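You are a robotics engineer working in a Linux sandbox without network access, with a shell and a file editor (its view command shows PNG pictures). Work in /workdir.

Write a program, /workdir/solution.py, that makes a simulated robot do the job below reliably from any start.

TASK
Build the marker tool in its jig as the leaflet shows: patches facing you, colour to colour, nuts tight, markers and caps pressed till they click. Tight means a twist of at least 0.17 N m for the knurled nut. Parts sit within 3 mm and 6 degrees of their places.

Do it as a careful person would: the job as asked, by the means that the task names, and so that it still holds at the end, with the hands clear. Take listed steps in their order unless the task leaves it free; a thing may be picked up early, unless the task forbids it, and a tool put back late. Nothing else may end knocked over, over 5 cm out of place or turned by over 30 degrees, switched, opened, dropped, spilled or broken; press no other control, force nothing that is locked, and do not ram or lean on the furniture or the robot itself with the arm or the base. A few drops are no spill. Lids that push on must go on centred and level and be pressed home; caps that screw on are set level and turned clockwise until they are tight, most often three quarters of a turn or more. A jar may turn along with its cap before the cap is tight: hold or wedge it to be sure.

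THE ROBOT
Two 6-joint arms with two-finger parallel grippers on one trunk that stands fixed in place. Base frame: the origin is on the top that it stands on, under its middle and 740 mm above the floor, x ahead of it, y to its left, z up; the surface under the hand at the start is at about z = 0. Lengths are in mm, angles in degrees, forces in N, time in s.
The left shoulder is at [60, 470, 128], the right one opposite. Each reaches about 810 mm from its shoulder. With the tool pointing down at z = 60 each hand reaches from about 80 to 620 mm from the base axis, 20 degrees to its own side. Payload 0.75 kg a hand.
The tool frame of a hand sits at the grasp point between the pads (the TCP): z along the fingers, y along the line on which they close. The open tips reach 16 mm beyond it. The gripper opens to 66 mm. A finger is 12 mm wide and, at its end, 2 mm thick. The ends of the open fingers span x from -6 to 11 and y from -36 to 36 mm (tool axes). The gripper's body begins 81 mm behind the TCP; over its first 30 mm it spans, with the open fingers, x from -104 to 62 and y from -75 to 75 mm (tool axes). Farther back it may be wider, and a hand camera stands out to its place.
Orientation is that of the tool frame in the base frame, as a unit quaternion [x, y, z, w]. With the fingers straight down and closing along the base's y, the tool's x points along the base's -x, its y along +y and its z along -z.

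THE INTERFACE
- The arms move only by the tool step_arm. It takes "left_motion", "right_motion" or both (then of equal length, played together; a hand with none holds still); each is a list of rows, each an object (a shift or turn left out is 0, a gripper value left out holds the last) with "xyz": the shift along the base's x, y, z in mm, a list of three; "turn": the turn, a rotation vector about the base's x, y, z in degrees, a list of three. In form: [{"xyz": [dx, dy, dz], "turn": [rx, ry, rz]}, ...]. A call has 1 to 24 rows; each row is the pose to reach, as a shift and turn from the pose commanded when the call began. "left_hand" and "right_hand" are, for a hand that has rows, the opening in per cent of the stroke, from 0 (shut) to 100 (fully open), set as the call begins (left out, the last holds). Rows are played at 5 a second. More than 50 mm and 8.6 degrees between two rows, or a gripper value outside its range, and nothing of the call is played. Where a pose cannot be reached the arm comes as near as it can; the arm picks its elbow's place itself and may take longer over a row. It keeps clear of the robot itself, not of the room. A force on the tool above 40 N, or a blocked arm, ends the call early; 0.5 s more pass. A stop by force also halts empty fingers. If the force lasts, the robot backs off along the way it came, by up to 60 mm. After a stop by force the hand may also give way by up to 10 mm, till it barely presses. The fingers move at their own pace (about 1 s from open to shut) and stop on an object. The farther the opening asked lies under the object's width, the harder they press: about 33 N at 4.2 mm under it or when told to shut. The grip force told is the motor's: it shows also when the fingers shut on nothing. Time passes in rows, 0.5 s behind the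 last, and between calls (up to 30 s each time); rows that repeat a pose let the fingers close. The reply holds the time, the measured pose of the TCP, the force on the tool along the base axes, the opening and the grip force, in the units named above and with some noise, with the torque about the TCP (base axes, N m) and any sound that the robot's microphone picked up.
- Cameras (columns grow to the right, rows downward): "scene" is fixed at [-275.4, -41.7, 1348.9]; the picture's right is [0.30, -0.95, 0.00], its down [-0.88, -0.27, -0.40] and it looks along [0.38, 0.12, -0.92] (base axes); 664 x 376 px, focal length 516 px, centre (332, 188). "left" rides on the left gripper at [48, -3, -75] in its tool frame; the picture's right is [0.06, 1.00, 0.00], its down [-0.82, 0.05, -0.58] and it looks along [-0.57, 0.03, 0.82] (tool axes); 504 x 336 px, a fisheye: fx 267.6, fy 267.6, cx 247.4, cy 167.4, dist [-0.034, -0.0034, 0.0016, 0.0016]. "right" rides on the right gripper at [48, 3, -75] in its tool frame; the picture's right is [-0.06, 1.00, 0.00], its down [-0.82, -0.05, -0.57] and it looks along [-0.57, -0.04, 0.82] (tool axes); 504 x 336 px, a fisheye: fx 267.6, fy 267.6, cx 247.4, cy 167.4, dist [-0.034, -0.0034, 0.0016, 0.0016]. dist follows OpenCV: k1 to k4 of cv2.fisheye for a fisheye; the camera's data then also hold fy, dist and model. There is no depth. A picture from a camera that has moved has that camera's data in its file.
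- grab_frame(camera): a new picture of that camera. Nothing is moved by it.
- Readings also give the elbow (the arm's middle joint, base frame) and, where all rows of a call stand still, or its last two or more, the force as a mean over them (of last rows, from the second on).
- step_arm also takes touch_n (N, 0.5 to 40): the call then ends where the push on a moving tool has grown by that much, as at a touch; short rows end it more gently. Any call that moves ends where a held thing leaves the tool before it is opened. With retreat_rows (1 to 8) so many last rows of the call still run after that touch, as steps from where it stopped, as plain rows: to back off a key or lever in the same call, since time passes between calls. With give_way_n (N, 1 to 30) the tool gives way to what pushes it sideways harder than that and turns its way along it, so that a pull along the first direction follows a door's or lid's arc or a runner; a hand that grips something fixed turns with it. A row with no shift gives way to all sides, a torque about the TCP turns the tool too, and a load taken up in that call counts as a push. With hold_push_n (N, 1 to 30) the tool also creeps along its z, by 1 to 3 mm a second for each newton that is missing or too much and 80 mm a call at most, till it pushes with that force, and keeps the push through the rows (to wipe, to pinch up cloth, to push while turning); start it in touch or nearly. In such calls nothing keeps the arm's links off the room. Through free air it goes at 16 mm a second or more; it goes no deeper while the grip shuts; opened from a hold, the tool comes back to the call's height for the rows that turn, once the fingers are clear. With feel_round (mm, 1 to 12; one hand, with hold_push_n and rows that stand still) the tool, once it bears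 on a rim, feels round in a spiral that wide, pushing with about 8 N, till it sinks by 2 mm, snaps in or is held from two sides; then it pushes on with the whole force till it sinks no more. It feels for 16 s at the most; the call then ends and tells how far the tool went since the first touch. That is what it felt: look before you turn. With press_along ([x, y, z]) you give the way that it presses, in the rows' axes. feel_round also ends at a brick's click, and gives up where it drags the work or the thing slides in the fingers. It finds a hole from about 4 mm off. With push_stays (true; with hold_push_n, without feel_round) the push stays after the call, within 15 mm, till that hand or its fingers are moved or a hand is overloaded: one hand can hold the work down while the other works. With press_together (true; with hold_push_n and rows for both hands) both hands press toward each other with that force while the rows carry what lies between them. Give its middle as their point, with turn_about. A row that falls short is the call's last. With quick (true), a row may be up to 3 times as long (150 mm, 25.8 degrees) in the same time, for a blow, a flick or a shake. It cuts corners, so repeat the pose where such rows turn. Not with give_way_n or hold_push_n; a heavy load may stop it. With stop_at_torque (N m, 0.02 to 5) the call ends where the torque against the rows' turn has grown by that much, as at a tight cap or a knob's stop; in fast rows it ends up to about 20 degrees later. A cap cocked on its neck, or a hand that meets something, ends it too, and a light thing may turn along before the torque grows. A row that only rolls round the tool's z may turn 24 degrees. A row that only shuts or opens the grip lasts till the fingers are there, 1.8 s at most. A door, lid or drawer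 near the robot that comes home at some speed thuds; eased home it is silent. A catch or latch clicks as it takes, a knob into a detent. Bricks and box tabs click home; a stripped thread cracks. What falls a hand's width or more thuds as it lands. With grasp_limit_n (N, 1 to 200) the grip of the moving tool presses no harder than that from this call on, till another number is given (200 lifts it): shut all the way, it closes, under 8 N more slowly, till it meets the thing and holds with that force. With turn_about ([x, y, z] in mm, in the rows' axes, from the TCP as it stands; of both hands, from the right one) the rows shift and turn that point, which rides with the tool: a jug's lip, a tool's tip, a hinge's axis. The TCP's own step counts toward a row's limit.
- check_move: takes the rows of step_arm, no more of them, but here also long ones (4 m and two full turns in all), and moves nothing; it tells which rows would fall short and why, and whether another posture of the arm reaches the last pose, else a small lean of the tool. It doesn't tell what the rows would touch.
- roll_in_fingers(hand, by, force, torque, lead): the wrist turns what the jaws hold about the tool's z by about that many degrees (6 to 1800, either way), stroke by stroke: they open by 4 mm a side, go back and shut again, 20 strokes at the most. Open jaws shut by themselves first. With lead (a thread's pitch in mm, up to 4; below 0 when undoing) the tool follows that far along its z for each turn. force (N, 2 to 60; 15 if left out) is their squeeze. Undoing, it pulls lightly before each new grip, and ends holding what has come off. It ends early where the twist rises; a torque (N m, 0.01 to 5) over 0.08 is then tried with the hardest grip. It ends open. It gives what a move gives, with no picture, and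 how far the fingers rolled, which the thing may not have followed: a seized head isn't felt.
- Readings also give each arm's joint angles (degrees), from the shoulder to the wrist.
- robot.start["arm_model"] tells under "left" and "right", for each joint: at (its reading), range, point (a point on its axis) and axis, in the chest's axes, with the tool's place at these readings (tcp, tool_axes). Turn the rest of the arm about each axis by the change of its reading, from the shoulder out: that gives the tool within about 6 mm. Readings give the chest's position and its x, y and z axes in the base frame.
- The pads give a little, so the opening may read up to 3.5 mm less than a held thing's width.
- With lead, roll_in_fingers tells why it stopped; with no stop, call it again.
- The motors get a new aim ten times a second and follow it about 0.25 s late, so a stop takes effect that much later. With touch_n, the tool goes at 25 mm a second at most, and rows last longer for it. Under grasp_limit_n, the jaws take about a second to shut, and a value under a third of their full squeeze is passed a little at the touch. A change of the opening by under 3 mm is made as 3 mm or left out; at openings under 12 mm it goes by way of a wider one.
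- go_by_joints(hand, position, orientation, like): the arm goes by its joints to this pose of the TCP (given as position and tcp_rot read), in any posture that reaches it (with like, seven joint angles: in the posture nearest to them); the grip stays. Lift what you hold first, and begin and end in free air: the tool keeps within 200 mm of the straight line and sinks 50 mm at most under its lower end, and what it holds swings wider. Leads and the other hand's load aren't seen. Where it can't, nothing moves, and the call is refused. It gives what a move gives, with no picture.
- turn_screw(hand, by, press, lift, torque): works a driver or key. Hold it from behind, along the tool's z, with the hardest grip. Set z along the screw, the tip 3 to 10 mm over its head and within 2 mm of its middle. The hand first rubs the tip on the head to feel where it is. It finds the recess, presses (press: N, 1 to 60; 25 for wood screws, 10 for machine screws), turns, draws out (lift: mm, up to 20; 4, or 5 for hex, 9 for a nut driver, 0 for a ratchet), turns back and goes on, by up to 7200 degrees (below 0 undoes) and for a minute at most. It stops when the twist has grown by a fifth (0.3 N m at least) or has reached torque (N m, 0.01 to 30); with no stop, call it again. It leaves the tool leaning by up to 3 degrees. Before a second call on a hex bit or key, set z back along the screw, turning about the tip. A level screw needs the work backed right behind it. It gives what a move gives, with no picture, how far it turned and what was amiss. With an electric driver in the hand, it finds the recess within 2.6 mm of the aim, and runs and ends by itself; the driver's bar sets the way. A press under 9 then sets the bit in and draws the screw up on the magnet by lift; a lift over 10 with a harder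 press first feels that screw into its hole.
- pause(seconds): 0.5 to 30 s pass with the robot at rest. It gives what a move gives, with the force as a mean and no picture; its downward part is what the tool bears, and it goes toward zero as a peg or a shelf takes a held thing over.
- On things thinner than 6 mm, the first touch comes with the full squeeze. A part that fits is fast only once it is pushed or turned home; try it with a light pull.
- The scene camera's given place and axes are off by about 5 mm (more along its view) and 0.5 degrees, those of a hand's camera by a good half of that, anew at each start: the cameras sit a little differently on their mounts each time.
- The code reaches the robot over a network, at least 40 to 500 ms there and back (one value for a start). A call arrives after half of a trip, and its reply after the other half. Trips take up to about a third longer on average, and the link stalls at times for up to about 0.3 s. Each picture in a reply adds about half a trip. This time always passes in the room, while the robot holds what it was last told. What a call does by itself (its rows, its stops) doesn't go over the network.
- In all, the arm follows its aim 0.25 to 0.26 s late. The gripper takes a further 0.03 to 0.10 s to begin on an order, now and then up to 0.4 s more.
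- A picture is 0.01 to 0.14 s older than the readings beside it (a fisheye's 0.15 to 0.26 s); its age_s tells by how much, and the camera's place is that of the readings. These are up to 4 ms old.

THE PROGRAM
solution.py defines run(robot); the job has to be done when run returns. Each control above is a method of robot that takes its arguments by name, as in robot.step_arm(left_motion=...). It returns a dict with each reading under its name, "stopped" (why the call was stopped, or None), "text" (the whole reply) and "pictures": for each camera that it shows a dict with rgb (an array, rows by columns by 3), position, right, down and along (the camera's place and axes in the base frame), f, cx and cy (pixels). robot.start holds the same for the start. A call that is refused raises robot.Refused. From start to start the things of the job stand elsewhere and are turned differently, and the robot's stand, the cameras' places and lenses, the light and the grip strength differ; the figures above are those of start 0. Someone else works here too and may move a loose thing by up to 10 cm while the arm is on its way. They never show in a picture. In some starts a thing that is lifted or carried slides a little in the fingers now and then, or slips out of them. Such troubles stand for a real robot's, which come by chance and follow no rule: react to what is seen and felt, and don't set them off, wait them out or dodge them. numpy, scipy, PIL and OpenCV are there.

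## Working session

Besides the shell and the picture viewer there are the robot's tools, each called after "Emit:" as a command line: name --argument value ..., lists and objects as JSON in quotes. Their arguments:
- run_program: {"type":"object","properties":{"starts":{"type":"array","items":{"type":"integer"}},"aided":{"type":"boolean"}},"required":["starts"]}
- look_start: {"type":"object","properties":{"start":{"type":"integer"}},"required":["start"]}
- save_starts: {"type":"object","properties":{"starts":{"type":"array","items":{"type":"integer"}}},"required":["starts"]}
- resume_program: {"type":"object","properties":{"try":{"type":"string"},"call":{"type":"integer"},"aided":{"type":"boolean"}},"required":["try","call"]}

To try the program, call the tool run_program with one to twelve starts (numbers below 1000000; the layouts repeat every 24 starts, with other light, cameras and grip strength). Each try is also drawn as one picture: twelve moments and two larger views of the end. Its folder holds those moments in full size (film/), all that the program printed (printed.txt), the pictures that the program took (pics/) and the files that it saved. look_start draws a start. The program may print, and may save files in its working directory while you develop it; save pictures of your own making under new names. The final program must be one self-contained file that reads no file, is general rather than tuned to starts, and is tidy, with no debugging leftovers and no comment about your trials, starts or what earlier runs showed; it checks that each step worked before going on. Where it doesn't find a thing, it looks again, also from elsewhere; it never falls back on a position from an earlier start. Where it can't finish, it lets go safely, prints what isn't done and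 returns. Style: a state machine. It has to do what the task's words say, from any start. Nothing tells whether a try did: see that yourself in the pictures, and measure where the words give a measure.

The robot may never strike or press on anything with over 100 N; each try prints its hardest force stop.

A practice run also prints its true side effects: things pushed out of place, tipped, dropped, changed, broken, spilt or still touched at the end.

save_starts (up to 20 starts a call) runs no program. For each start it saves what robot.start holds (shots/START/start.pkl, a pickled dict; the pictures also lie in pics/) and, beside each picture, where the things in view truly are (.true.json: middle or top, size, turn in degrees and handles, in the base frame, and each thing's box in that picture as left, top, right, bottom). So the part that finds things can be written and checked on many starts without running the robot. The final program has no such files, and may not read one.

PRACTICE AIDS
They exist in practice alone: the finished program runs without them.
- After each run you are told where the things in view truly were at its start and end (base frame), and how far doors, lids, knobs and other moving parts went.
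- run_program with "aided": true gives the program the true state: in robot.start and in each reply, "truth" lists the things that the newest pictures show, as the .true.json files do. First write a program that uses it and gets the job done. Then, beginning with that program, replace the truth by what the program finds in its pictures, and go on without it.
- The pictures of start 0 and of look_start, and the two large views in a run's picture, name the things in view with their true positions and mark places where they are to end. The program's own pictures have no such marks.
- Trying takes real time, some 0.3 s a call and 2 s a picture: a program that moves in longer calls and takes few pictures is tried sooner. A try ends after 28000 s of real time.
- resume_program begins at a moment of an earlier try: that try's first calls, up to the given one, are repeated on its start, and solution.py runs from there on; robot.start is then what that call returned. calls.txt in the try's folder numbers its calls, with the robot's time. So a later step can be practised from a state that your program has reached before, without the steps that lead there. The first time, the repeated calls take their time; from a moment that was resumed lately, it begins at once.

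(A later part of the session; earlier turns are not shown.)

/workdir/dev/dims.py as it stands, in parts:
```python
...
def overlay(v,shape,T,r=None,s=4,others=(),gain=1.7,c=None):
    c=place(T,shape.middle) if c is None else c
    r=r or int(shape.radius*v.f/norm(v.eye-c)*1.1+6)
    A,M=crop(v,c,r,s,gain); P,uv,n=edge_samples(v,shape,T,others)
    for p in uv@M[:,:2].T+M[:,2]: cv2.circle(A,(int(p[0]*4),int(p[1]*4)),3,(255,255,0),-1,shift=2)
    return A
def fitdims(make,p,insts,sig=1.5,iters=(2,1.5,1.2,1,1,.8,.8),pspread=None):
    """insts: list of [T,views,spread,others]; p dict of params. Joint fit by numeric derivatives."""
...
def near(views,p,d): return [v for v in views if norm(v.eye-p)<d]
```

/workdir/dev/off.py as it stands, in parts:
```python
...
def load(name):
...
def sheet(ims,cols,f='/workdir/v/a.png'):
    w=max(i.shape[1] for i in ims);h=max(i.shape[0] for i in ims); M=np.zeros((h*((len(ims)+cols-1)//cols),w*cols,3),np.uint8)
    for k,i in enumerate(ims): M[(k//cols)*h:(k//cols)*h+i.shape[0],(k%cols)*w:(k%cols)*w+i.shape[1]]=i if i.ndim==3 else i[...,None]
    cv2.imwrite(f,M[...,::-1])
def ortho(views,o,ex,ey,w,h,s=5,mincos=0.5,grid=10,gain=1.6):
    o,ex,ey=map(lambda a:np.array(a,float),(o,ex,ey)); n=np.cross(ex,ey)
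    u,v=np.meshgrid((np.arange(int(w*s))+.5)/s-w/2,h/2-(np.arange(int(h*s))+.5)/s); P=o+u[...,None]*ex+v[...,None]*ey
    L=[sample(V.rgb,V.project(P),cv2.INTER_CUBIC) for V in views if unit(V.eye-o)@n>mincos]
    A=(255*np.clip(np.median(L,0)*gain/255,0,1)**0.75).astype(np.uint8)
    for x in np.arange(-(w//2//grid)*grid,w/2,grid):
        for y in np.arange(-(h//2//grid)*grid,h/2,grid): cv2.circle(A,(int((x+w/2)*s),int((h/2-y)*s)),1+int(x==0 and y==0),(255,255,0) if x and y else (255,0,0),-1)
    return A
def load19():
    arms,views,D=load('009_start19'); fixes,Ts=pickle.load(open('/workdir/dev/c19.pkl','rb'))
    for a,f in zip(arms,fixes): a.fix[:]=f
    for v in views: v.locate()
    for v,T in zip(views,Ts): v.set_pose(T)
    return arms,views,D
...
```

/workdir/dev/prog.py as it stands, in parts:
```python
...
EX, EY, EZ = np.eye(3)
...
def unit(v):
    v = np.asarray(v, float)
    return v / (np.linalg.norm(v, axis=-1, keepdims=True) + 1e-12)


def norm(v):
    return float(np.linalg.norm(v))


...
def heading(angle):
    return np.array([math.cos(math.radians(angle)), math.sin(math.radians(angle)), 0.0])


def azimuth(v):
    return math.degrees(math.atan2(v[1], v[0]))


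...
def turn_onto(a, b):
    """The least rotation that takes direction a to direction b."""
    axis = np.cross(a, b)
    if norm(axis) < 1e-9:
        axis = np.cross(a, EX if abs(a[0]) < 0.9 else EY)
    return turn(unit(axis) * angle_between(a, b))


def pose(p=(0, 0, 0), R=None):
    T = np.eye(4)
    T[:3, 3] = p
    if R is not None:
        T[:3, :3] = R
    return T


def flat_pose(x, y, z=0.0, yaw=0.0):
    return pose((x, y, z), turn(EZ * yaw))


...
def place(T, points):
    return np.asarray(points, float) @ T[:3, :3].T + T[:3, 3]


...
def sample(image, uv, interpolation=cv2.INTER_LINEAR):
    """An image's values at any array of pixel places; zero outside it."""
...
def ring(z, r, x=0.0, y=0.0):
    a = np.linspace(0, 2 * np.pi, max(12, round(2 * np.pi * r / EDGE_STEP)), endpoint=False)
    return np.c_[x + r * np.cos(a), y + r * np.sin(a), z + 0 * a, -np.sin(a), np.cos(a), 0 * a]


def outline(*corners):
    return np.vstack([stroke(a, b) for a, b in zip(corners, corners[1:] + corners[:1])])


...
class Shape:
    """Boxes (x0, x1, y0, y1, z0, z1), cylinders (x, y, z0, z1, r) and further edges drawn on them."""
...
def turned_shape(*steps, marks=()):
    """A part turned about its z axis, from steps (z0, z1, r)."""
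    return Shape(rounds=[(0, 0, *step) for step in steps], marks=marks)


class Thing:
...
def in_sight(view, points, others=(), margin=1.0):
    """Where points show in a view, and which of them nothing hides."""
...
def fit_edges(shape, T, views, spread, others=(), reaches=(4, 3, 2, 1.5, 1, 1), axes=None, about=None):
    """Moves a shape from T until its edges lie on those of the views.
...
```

View /workdir/v/a.png

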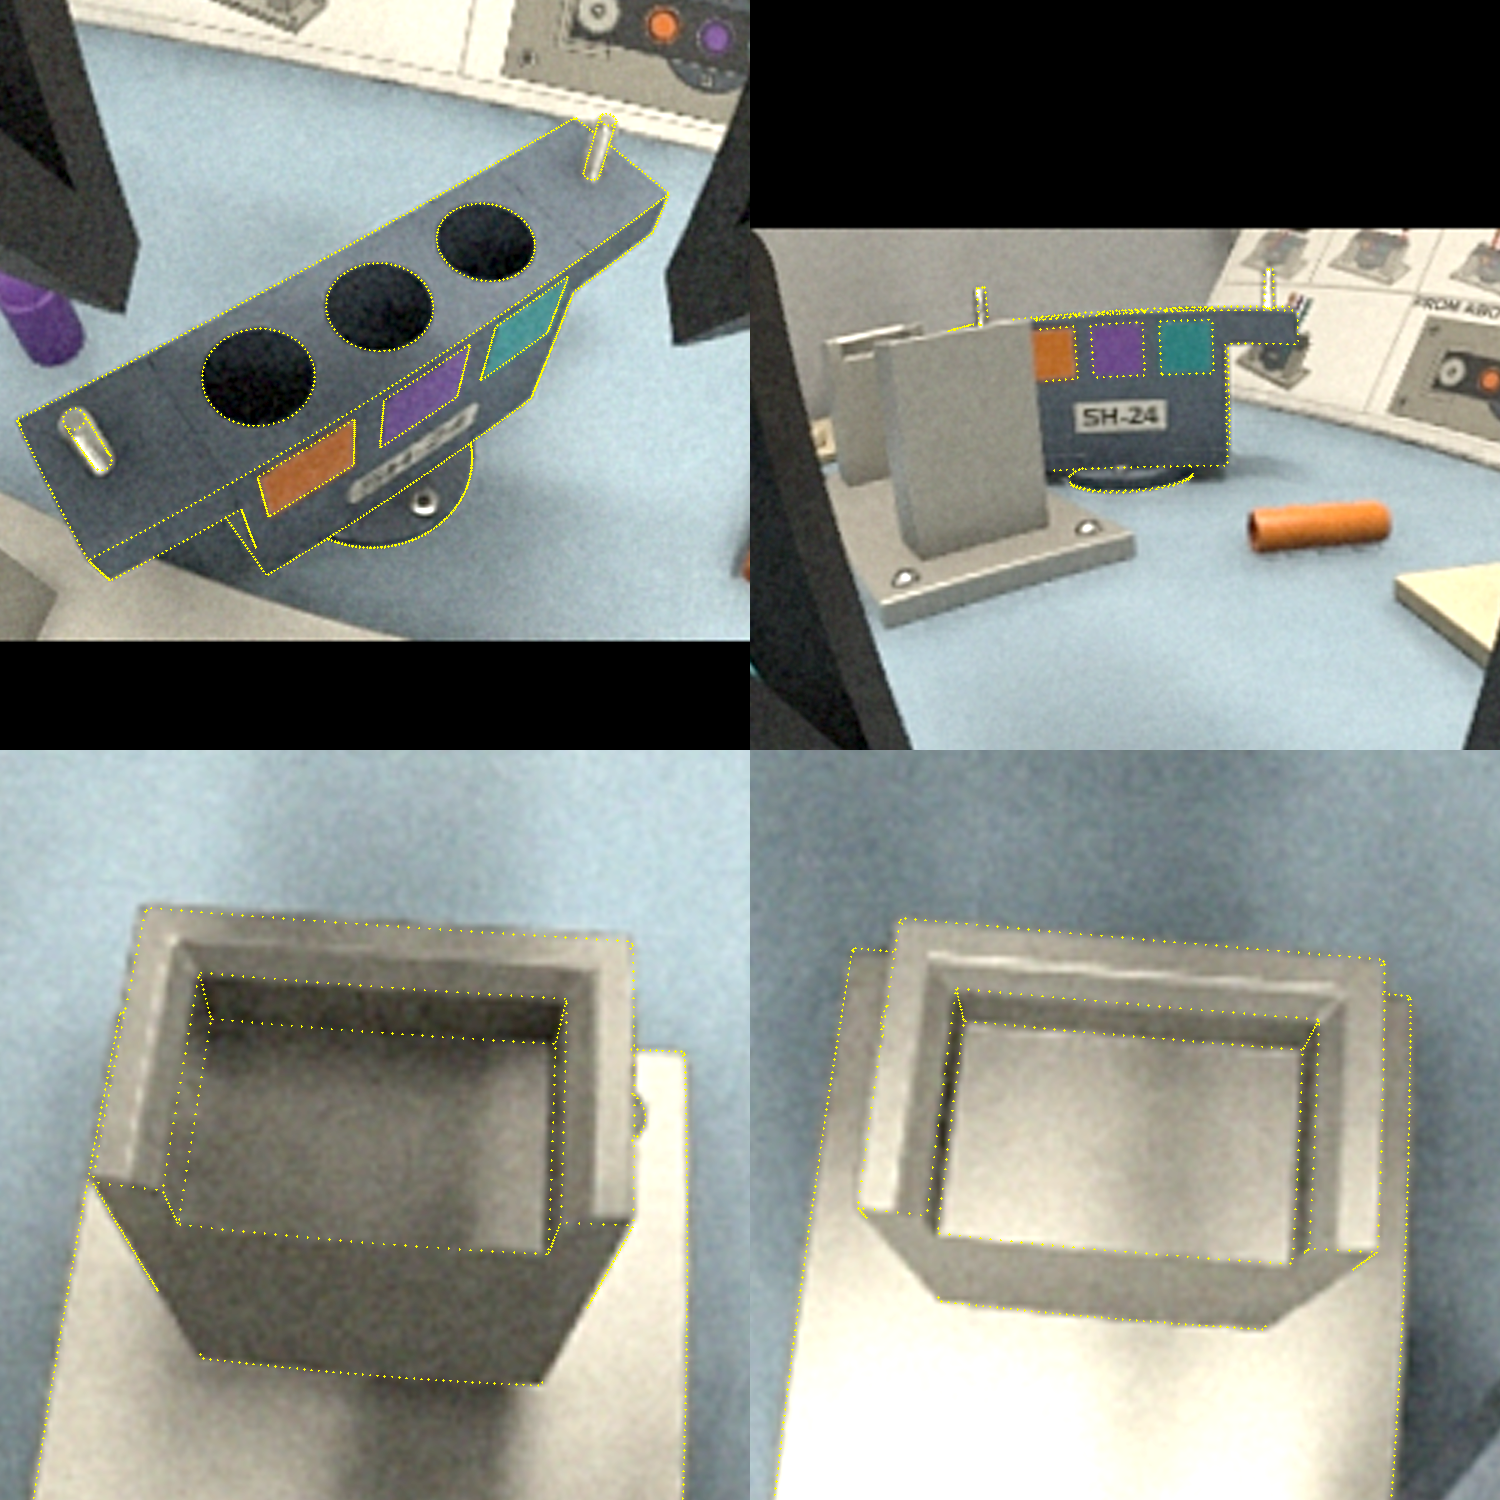

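```bash
cd /workdir/dev; cat > t7.py <<'E'
from dims import *
import inspect
df=lambda f,skip=():{k:v.default for k,v in inspect.signature(f).parameters.items() if k not in skip}
arms,views,D=load19(); views=views[:43]
def plate(L=78,w=17,h=10,rb=9.7,pb=30,ps=66,rs=3.2): return Shape([(-L,L,-w,w,0,h)],(),[ring(h,rb,x) for x in(-pb,0,pb)]+[ring(h,rs,x) for x in(-ps,ps)])
P=Thing('p',plate(),flat_pose(317,497,18,-88))
P.T,s=fit_edges(P.shape,P.T,near(views,P.middle,400),(5,5,3,.1,.1,3)); print(s)
I=[[P.T,near(views,P.middle,400),(5,5,5,.2,.2,3),[]]]; p=fitdims(plate,df(plate),I); P.shape=plate(**p); P.T=I[0][0]
def marker(r=6,zc=83,rc=7,zc1=85,rg=5.5,zg=107,rn=3.2,zn=115,rt=1.8): return Shape((),[(0,0,35,zc,r),(0,0,zc,zc1,rc),(0,0,zc1,zg,rg),(0,0,zg,zn,rn),(0,0,zn,122,rt)])
I=[]
for x,y in((433,-26),(418,-76),(404,-126)):
    T=flat_pose(x+5.5,y,11); V=near(views,T[:3,3]+(0,0,90),300); T,s=fit_edges(marker(),T,V,(5,5,2,1,1,.1)); print(s); I.append([T,V,(5,5,1,2,2,.01),()])
p=fitdims(marker,df(marker),I); M=marker(**p); MT=[i[0] for i in I]
def nut(r=11.6,h=16,rh=3.2): return turned_shape((0,h,r),marks=[ring(h,rh)])
I=[]
for x,y in((247,-46),(229,-99)):
    T=flat_pose(x+5.5,y,3); V=near(views,T[:3,3],300); T,s=fit_edges(nut(),T,V,(5,5,2,.1,.1,.1)); print(s); I.append([T,V,(5,5,5,.01,.01,.01),()])
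p=fitdims(nut,df(nut),I); N=nut(**p); NT=I[0][0]
def cap(r=8,h=49,rh=5.8): return turned_shape((0,h,r),marks=[ring(0,rh)])
I=[]
for x,y,yaw in((372,76,-20),):
    T=pose((x+5.5,y,11),turn_onto(EZ,heading(yaw)))@pose((0,0,-24.5)); V=near(views,T[:3,3],300); T,s=fit_edges(cap(),T,V,(5,5,2,1,1,5)); print(s); I.append([T,V,(5,5,5,1,1,3),()])
p=fitdims(cap,df(cap),I); C=cap(**p); CT=I[0][0]
ims=[overlay(views[26],P.shape,P.T,r=120,s=2),overlay(views[39],M,MT[1],r=40,s=6,c=place(MT[1],(0,0,103))),overlay(views[36],N,NT,r=40,s=6),overlay(views[30],C,CT,r=60,s=4),overlay(views[31],C,CT,r=60,s=4),overlay(views[32],C,CT,r=60,s=4)]
sheet(ims,3)
ex,ey=P.T[:3,0],P.T[:3,1]
mx=unit((MT[2][:3,3]-MT[0][:3,3])*(1,1,0)); my=np.cross(EZ,mx); mo=place(MT[1],(0,0,45))*(1,1,0); print(azimuth(mx),mo)
sheet([ortho(near(views,P.middle,300),P.T[:3,3]*(1,1,0)+(0,0,10.5)-ey*30,ex,ey,220,150,s=3),ortho(near(views,mo,300),mo+(0,0,11)-my*30,mx,my,220,150,s=3),ortho(near(views,mo,300),mo+(0,0,46),mx,my,220,100,s=3),ortho(near(views,mo,330),mo+(0,0,33)-my*13,mx,EZ,220,100,s=3,mincos=.4)],2,'/workdir/v/b.png')
E
python3 t7.py
```

```text
0.56112525194919
L=77.97(0.12) w=16.96(0.04) h=9.16(0.20) rb=10.20(0.06) pb=30.19(0.10) ps=66.12(0.23) rs=3.50(0.15)
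  pose [317.13 496.29  19.92] yaw -87.59 axis [-0.12 -0.   57.3 ]
0.6259620006102693
0.5651832836628059
0.6112112293031751
r=5.69(0.04) zc=84.61(0.35) rc=7.10(0.07) zc1=86.15(0.21) rg=5.00(0.05) zg=107.62(0.22) rn=2.46(0.09) zn=116.93(0.23) rt=1.84(0.09)
  pose [438.47 -26.44  11.38] yaw -0.00 axis [-0.22  0.12 57.3 ]
  pose [424.   -76.54  11.55] yaw -0.00 axis [-0.17  0.16 57.3 ]
  pose [ 409.41 -126.61   11.6 ] yaw -0.00 axis [ 0.05  0.27 57.3 ]
0.4469114899066479
0.399694731274261
r=11.32(0.08) h=16.43(0.43) rh=3.18(0.11)
  pose [252.65 -46.93   3.36] yaw 0.00 axis [-0.    0.01 57.3 ]
  pose [234.55 -99.59   3.17] yaw -0.00 axis [-0.02 -0.   57.3 ]
0.6140418822657557
r=7.54(0.06) h=48.71(0.19) rh=5.84(0.28)
  pose [354.17  83.87  12.27] yaw 70.92 axis [ 53.85 -19.56  -0.32]
-106.17858315626387 [423.87 -76.41   0.  ]
```

View /workdir/v/a.png

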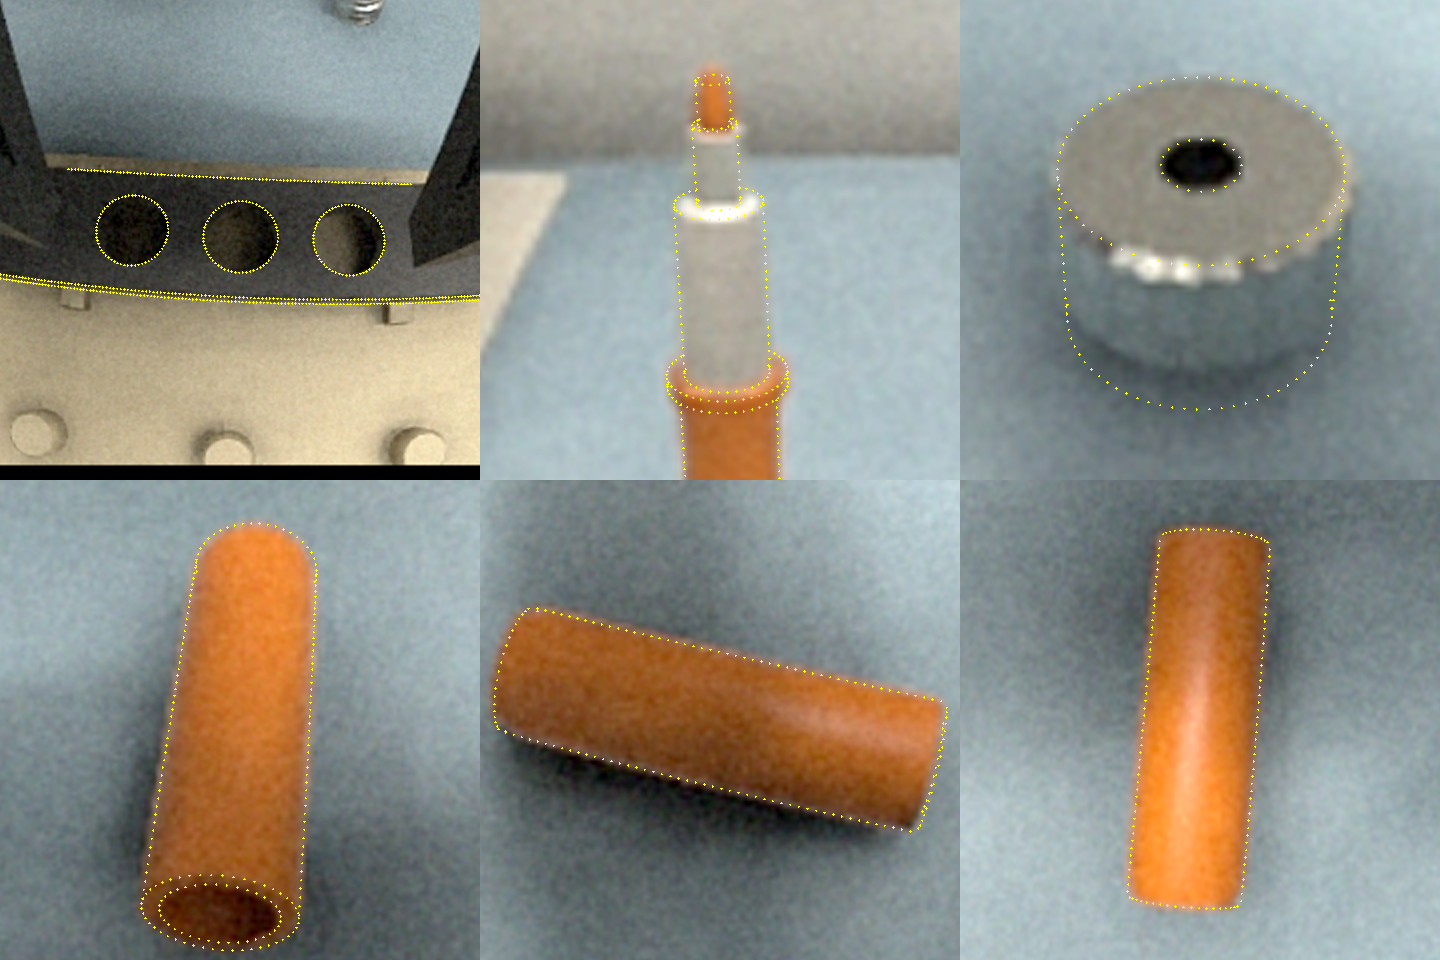

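View /workdir/v/b.png

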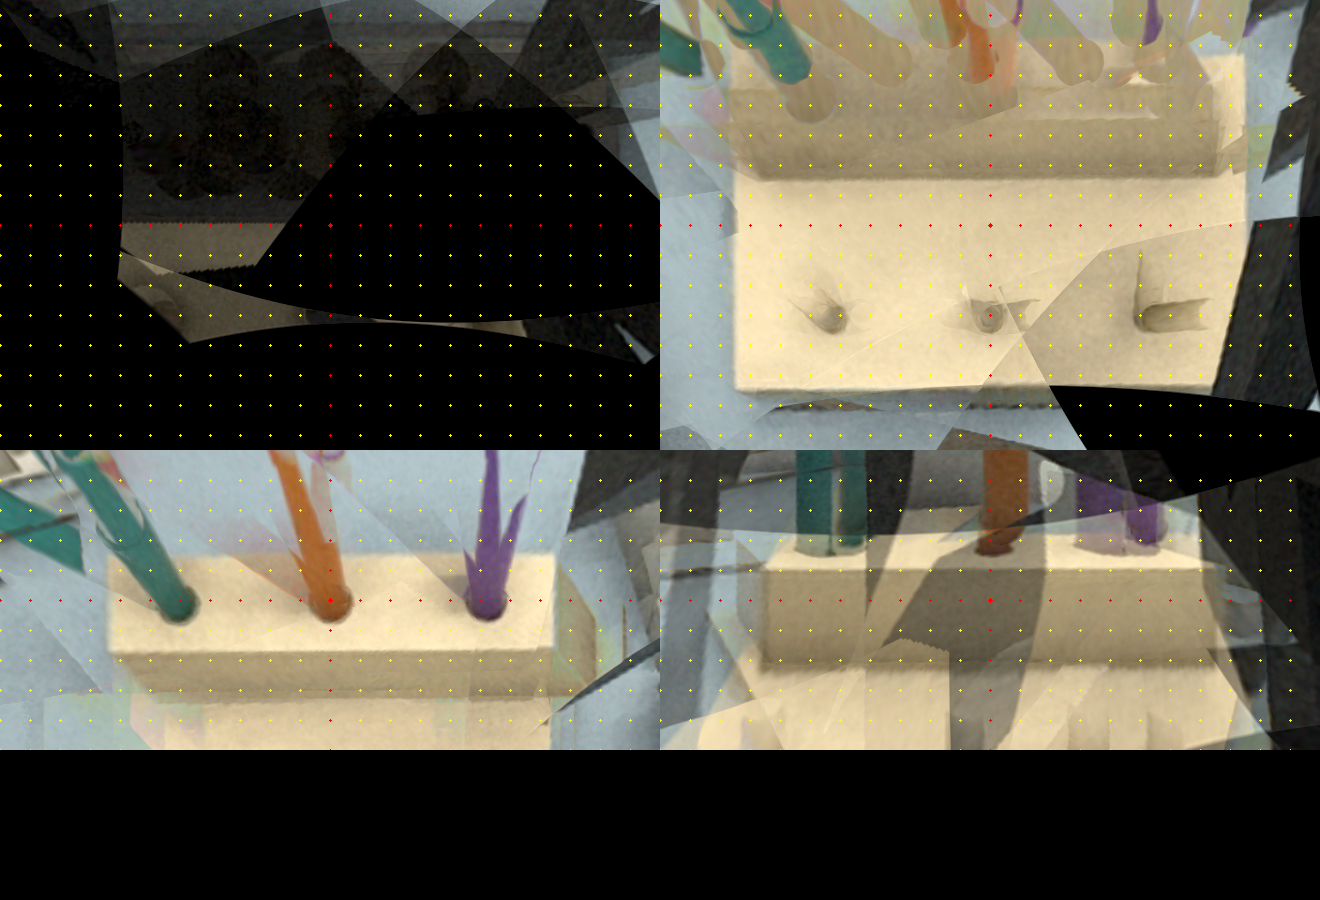

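```bash
cd /workdir/dev; cat > t8.py <<'E'
from dims import *
import inspect
df=lambda f,skip=():{k:v.default for k,v in inspect.signature(f).parameters.items() if k not in skip}
arms,views,D=load19(); views=views[:43]
def mrack(L=85,y0=-85,y1=25,zb=8,bl=75,bw=15,zt=40,py=-61,pr=4.5,pz=22): return Shape([(-L,L,y0,y1,0,zb),(-bl,bl,-bw,bw,zb,zt)],[(x,py,zb,pz,pr) for x in(-52,0,52)],[ring(zt,7,x) for x in(-52,0,52)])
def prack(L=85,y0=-85,y1=25,zb=8,px=52,py=-61,pr=6,pz=18): return Shape([(-L,L,y0,y1,0,zb)],[(x,py,zb,pz,pr) for x in(-px,0,px)])
P=Thing('p',Shape([(-78,78,-17,17,0,10)]),flat_pose(317.13,496.29,19.2,-87.59))
T=flat_pose(423.9,-76.5,3.3,-106.18); I=[[T,near(views,T[:3,3],350),(.01,.01,.01,.01,.01,1),[]]]; p=fitdims(mrack,df(mrack),I,3,(5,4,3,2,1.5,1,1)); MR=mrack(**p); MT=I[0][0]
T=flat_pose(317.13,496.29,3.3,-87.59); I=[[T,near(views,T[:3,3],350),(.01,.01,.01,.01,.01,1),[P]]]; p=fitdims(prack,df(prack),I,3,(8,6,5,4,3,2,1.5,1,1)); PR=prack(**p); PT=I[0][0]
def spring(N=7,c=0.75,r=9.6,hand=1,d=1.2,h=30):
    t=np.linspace(0,N,int(N*60)); z=np.interp(t,[0,c,N-c,N],[d/2,d/2+c*d,h-d/2-c*d,h-d/2]); a=hand*2*np.pi*t
    P=np.c_[r*np.cos(a),r*np.sin(a),z]; s=Shape((),[(0,0,0,h,r)],[np.c_[P,unit(np.gradient(P,axis=0))]],clear=True); return s
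res=[]
for hand in(1,-1):
  for N in(5.5,6,6.5,7,7.5,8):
    for c in(0.01,.5,1):
        sh=spring(N,c,hand=hand); best=[]
        for T0,V,sp in((flat_pose(422.3,456.6,3.3),[views[22],views[23]],(1,1,.5,.1,.1,20)),(pose((198.3,494.5,13.3),turn_onto(EZ,heading(-3)))@pose((0,0,-15)),[views[29]],(1,1,.5,20,.1,3))):
            best.append(max((fit_edges(sh,T0@flat_pose(0,0,0,a),V,sp,reaches=(2,1.5,1,1)) for a in range(0,360,60)),key=lambda r:r[1]))
        res.append((best[0][1]+best[1][1],hand,N,c,best))
res.sort(key=lambda r:-r[0])
for r in res[:6]: print(r[:4],r[4][0][1],r[4][0][0][:3,3])
_,hand,N,c,best=res[0]; sh=spring(N,c,hand=hand)
sheet([overlay(views[42],MR,MT,r=120,s=2),overlay(views[27],PR,PT,r=120,s=2,others=[P]),overlay(views[26],PR,PT,r=160,s=2,others=[P])[80:560,80:560],overlay(views[22],sh,best[0][0],r=40,s=6),overlay(views[23],sh,best[0][0],r=40,s=6),overlay(views[29],sh,best[1][0],r=40,s=6)],3)
E
python3 t8.py
```

```text
L=84.79(0.05) y0=-84.69(0.05) y1=25.12(0.13) zb=9.15(0.06) bl=74.84(0.07) bw=15.90(0.04) zt=41.29(0.06) py=-61.93(0.07) pr=4.93(0.05) pz=23.83(0.17)
  pose [423.95 -76.34   3.31] yaw -105.85 axis [-0.   0.  57.3]
L=89.92(0.06) y0=-90.52(0.07) y1=28.61(0.06) zb=7.42(0.09) px=54.83(0.11) py=-62.63(0.08) pr=6.39(0.06) pz=19.93(0.21)
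  pose [317.13 496.26   3.3 ] yaw -87.66 axis [ 0.  -0.  57.3]
(np.float64(0.4865325716836669), 1, 8, 1) 0.218106488669119 [422.42 456.99   3.03]
(np.float64(0.4839564202916196), 1, 5.5, 1) 0.2366154072298644 [422.26 456.95   3.37]
(np.float64(0.4785660354194107), 1, 6.5, 0.5) 0.22339178265488627 [422.45 456.94   3.3 ]
(np.float64(0.47729228972377885), 1, 7.5, 0.5) 0.21358162509297396 [422.43 456.95   2.93]
(np.float64(0.47378726132278587), -1, 6.5, 0.5) 0.22471098874698353 [422.44 457.01   3.02]
(np.float64(0.4734545095055047), 1, 8, 0.5) 0.21195687997145465 [422.31 456.9    3.31]
```

View /workdir/v/a.png

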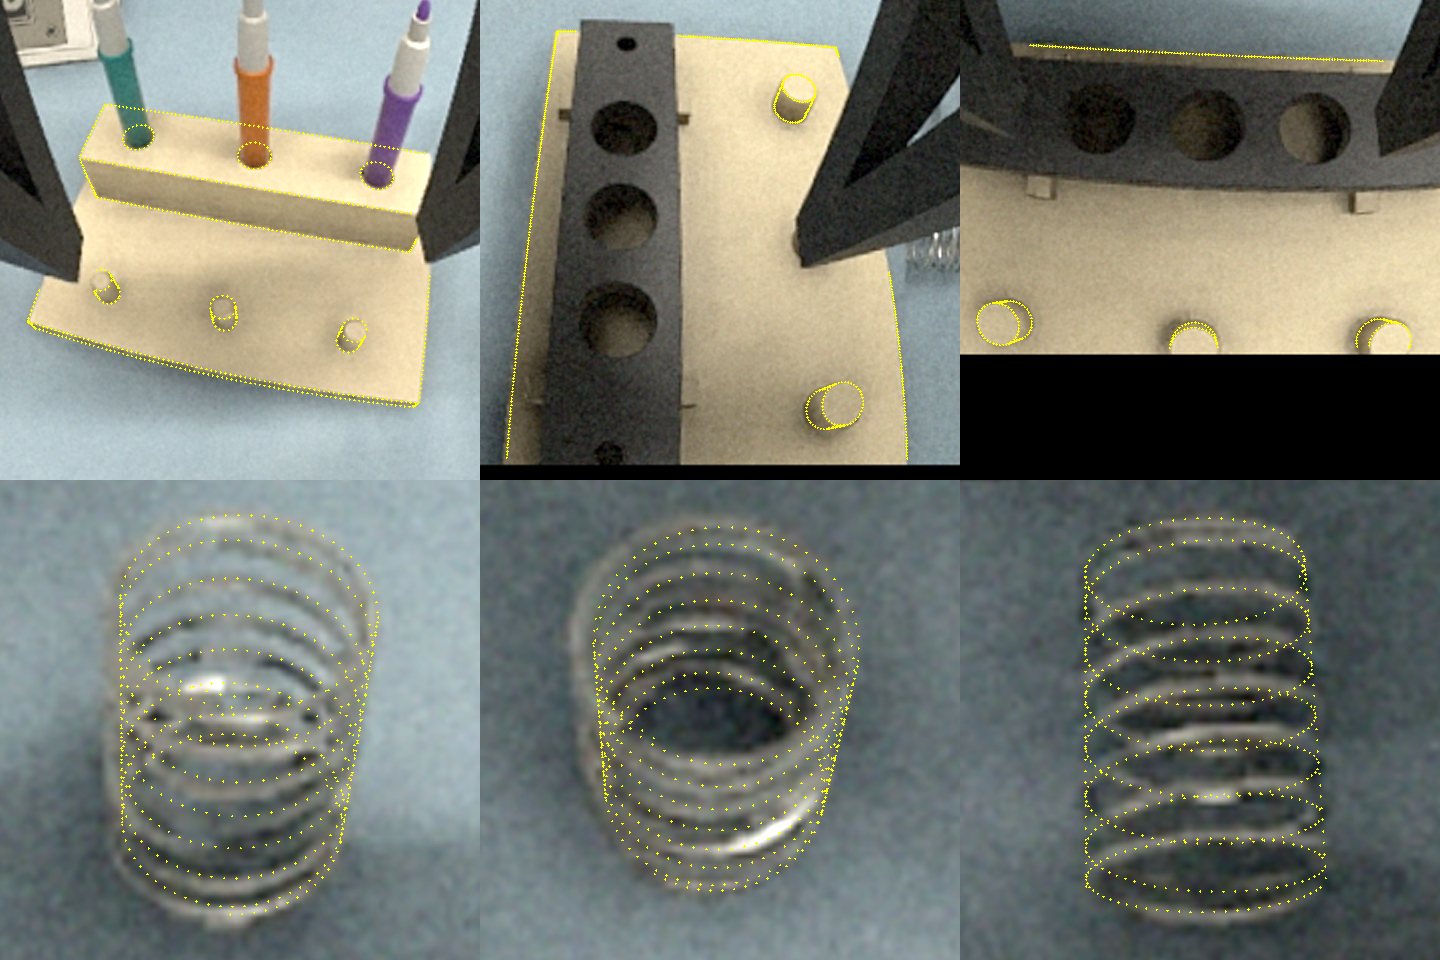

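```bash
cd /workdir
cd dev; cat > truth.py <<'E'
import json,glob,pickle,numpy as np
def truth(s):
    out=[]
    for f in sorted(glob.glob(f'/workdir/shots/{s%24}/pics/*.true.json'),reverse=True):
        for t in json.load(open(f))['things']:
            if not any(o['name']==t['name'] and np.linalg.norm(np.subtract(o['centre'],t['centre']))<3 for o in out): out.append(t)
    return out
E
cat > t9.py <<'E'
from off import *
from truth import truth
for s in range(24):
    S=pickle.load(open(f'/workdir/shots/{s}/start.pkl','rb')); T=truth(s)
    g=lambda k:' '.join('%d,%d%s'%(t['centre'][0],t['centre'][1],('L' if t['tilt']>45 and k!='cap' else '')+('^' if t['foot_top_z'][0]>4 and k not in('marker','plate') else '')) for t in T if t['name'].endswith(k))
    print(s,np.round(S['left_position']).astype(int),np.round(S['right_position']).astype(int),'H',g('housing'),'S',g('spring'),'P',g('plunger'),'N',g('knurled nut'),'C',g('cap'))
E
python3 t9.py
```

```text
0 [291 301 330] [290 -17 246] H 371,185 S 459,439 138,169 437,308 P 114,226 80,184 196,422 N 238,-160 366,-189 C 153,15 212,181^ 62,-86
1 [272 227 315] [ 396 -470  205] H 350,177 S 199,491 417,301 488,198 P 416,440 486,471 427,366 N 439,-31 489,-46 C 131,-10 358,53 277,179^
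2 [381 451 305] [ 396 -470  204] H 402,161 S 171,155 173,358 516,466 P 528,539 120,267 439,243 N 204,58 430,-145 C 258,-62 308,66 105,3
3 [317 370 287] [ 396 -471  204] H 405,240 S 108,318 205,583 216,464 P 439,446 410,391 528,526 N 182,82 414,3 C 272,186^ 377,111 164,208
4 [299 293 318] [288 -27 247] H 109,228 S 396,266 258,173^ 40,265 P 178,40 347,94 398,179 N 293,257 108,17 C 369,-83 301,-153 506,-104
5 [329 259 288] [289 -23 246] H 49,255 S 226,123^ 256,271^ 310,229 P 366,319 411,193 476,496 N 117,-4 429,-107 C 274,-157 158,177 124,57
6 [332 305 304] [ 396 -470  204] H 389,203 S 457,531 348,305 148,342 P 415,63 506,502 431,430 N 174,210 149,99 C 231,2 166,-76 72,124
7 [430 376 248] [ 396 -470  204] H 402,156 S 167,177 394,267 462,285 P 360,338 414,421 383,486 N 156,-89 496,-118 C 123,119 196,272 305,271^
8 [292 301 338] [288 -34 247] H 373,94 S 289,303 272,200^ 226,222^ P 493,127 492,317 415,359 N 197,144 129,124 C 181,12 470,205 451,-27
9 [287 208 284] [289 -27 246] H 297,197 S 471,394 210,297L 199,16 P 373,111 532,439 264,535 N 283,119 89,56 C 122,-114 483,-212 331,51
10 [288 206 301] [ 338 -105  247] H 129,220 S 463,528 388,306 255,196^ P 361,69 380,250 408,486 N 394,118 116,-82 C 236,-225 300,5 234,-33
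11 [258 330 365] [ 396 -470  205] H 400,175 S 455,411 230,141^ 110,353 P 444,462 493,495 339,325 N 359,252 90,-55 C 93,223 329,88 399,88
12 [304 183 303] [ 397 -470  301] H 334,108 S 181,501 228,206^ 314,228 P 416,8 374,276 388,552 N 430,-106 489,-152 C 298,-175^ 417,80 117,-127
13 [375 396 269] [ 396 -470  204] H 137,210 S 167,327 398,86 437,298 P 443,465 517,425 354,231 N 193,-238 410,-77 C 456,-89 278,135^ 443,168
14 [268 382 307] [ 397 -471  303] H 141,165 S 473,418 121,363 114,281 P 345,146 336,269 400,217 N 577,-105 332,55 C 40,93 457,310 461,-16
15 [286 306 336] [ 396 -470  204] H 360,184 S 221,246^ 223,578 89,243 P 148,331 408,444 64,316 N 466,-69 93,-89 C 170,11 196,-62 91,148
16 [319 398 272] [ 396 -470  205] H 368,217 S 188,485L 398,512 389,302 P 503,562 423,389 480,374 N 348,77 248,77 C 230,-169 416,94 473,57
17 [336 495 345] [ 396 -470  204] H 441,215 S 321,592L 236,223^ 173,258 P 197,368 452,434 328,310 N 213,-65 260,73 C 113,174 394,-153 363,140
18 [319 349 269] [ 396 -470  205] H 316,216 S 221,419 308,319L 83,325 P 467,469 447,172 400,588 N 86,106 110,56 C 267,-132 172,59 245,27
19 [380 423 249] [ 396 -470  204] H 368,206 S 193,495L 417,457 492,497 P 157,275 372,315 182,417 N 229,-99 247,-46 C 372,76 107,155 165,100
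20 [280 311 331] [ 396 -470  204] H 330,143 S 175,538 235,550 129,183 P 63,311 406,472 372,355 N 212,-45 402,-121 C 77,-12 401,242 135,8
21 [287 386 296] [ 396 -470  204] H 306,169 S 154,188L 63,188 360,315 P 356,486 365,425 77,281 N 113,87 76,-57 C 362,37 98,190 264,-194
22 [338 457 249] [ 396 -470  205] H 371,208 S 195,489 252,270^ P 276,225 456,501 388,500 N 392,55 191,-98 C 106,143 223,-48 225,137^
23 [314 382 249] [ 396 -470  204] H 315,189 S 300,450^ 53,257 427,102 P 419,299 53,313 374,69 N 54,-174 67,199 C 170,18 307,48 398,232
```

```bash
cd /workdir; cat > src/f_parts.py <<'E'


# --------------------------------------------------------------------- parts

COLOURS = ("orange", "purple", "teal")
BORES, STUDS = (-30.0, 0.0, 30.0), (-66.0, 66.0)
HOUSING_TOP, PLATE_TOP, SEAT = 80.0, 90.0, 10.0


def jig_shape():
    boxes = [(-109.5, 109.5, -44, 44, 0, 10)]
    for side in (-1, 1):
        span = lambda a, b: sorted((side * a, side * b))
        boxes += [(*span(56, 85), -23.8, 23.8, 10, 74.7), (*span(78.3, 85), -23.8, 23.8, 74.7, 84.5),
                  (*span(56, 78.3), -23.8, -17.4, 74.7, 84.5), (*span(56, 78.3), 17.4, 23.8, 74.7, 84.5)]
    return Shape(boxes, marks=[ring(10, 4.7, x, y) for x in (-98, 98) for y in (-33, 33)])


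def patch(x):
    return outline(*[(x + dx, -17, z) for dx, z in ((-11.4, 51.3), (11.4, 51.3), (11.4, 75.7), (-11.4, 75.7))])


SHAPES = {
    "jig": jig_shape(),
    "marker rack": Shape([(-85, 85, -85, 25, 0, 8.5), (-75, 75, -16, 16, 8.5, 40.5)],
                         [(x, -62, 8.5, 23.5, 4.9) for x in (-52, 0, 52)]),
    "plate rack": Shape([(-90, 90, -90.5, 28.6, 0, 8), (-49, -42, -23, 23, 8, 16), (42, 49, -23, 23, 8, 16)],
                        [(x, -62.6, 8, 20.3, 6.4) for x in (-55, 0, 55)]),
    "housing": Shape([(-78, 78, -17, 17, 64.7, 80), (-46.5, 46.5, -17, 17, 8.3, 64.7)],
                     [(0, 0, 0, 3, 30)] + [(x, 0, 80, 98, 2.3) for x in STUDS],
                     [ring(80, 11.25, x) for x in BORES] + [patch(x) for x in BORES]),
    "plate": Shape([(-78, 78, -17, 17, 0, 10)], (),
                   [ring(10, 10.2, x) for x in BORES] + [ring(10, 3.5, x) for x in STUDS]),
    "spring": Shape(rounds=[(0, 0, 0, 30, 10.2)], marks=[ring(0, 10.2), ring(30, 10.2)], clear=True),
    "plunger": turned_shape((2, 34.5, 10.95), (34.5, 50, 9), marks=[ring(50, 6.1)]),
    "nut": turned_shape((4, 16, 11.6), marks=[ring(16, 3.2)]),
    "marker": turned_shape((0, 84.5, 5.7), (84.5, 86.3, 7), (86.3, 107.6, 5), (107.6, 117, 2.5), (117, 122, 1.8)),
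    "cap": turned_shape((0, 48.8, 7.6), marks=[ring(0, 5.8)]),
}
E
cd dev; cat > t10.py <<'E'
from dims import *
arms,views,D=load19()
def orth(views,o,w,h,s):
    u,v=np.meshgrid((np.arange(int(w*s))+.5)/s-w/2,h/2-(np.arange(int(h*s))+.5)/s); P=(np.array(o)+u[...,None]*-EY+v[...,None]*EX).reshape(-1,3)
    L=[]
    for V in views:
        uv,seen=in_sight(V,P); c=sample(V.rgb,uv).astype(np.float32); c[~seen|(np.linalg.norm(P-V.eye,axis=1)>520)]=np.nan; L.append(c)
    A=np.nan_to_num(np.nanmedian(L,0)).reshape(*u.shape,3); A=(255*np.clip(A*1.5/255,0,1)**.8).astype(np.uint8)
    for x in range(-100,700,50):
        for y in range(-400,750,50): cv2.circle(A,(int((o[1]-y+w/2)*s),int((o[0]-x+h/2)*s)),2+(x%100==0 and y%100==0),(255,255,0) if x and y else (255,0,0),-1)
    return A
sheet([orth(views[:20]+views[48:],(280,180,3),1100,800,1.2)],1)
E
python3 t10.py 2>&1 | tail -3
```

```text
/workdir/dev/t10.py:8: RuntimeWarning: All-NaN slice encountered
  A=np.nan_to_num(np.nanmedian(L,0)).reshape(*u.shape,3); A=(255*np.clip(A*1.5/255,0,1)**.8).astype(np.uint8)
```

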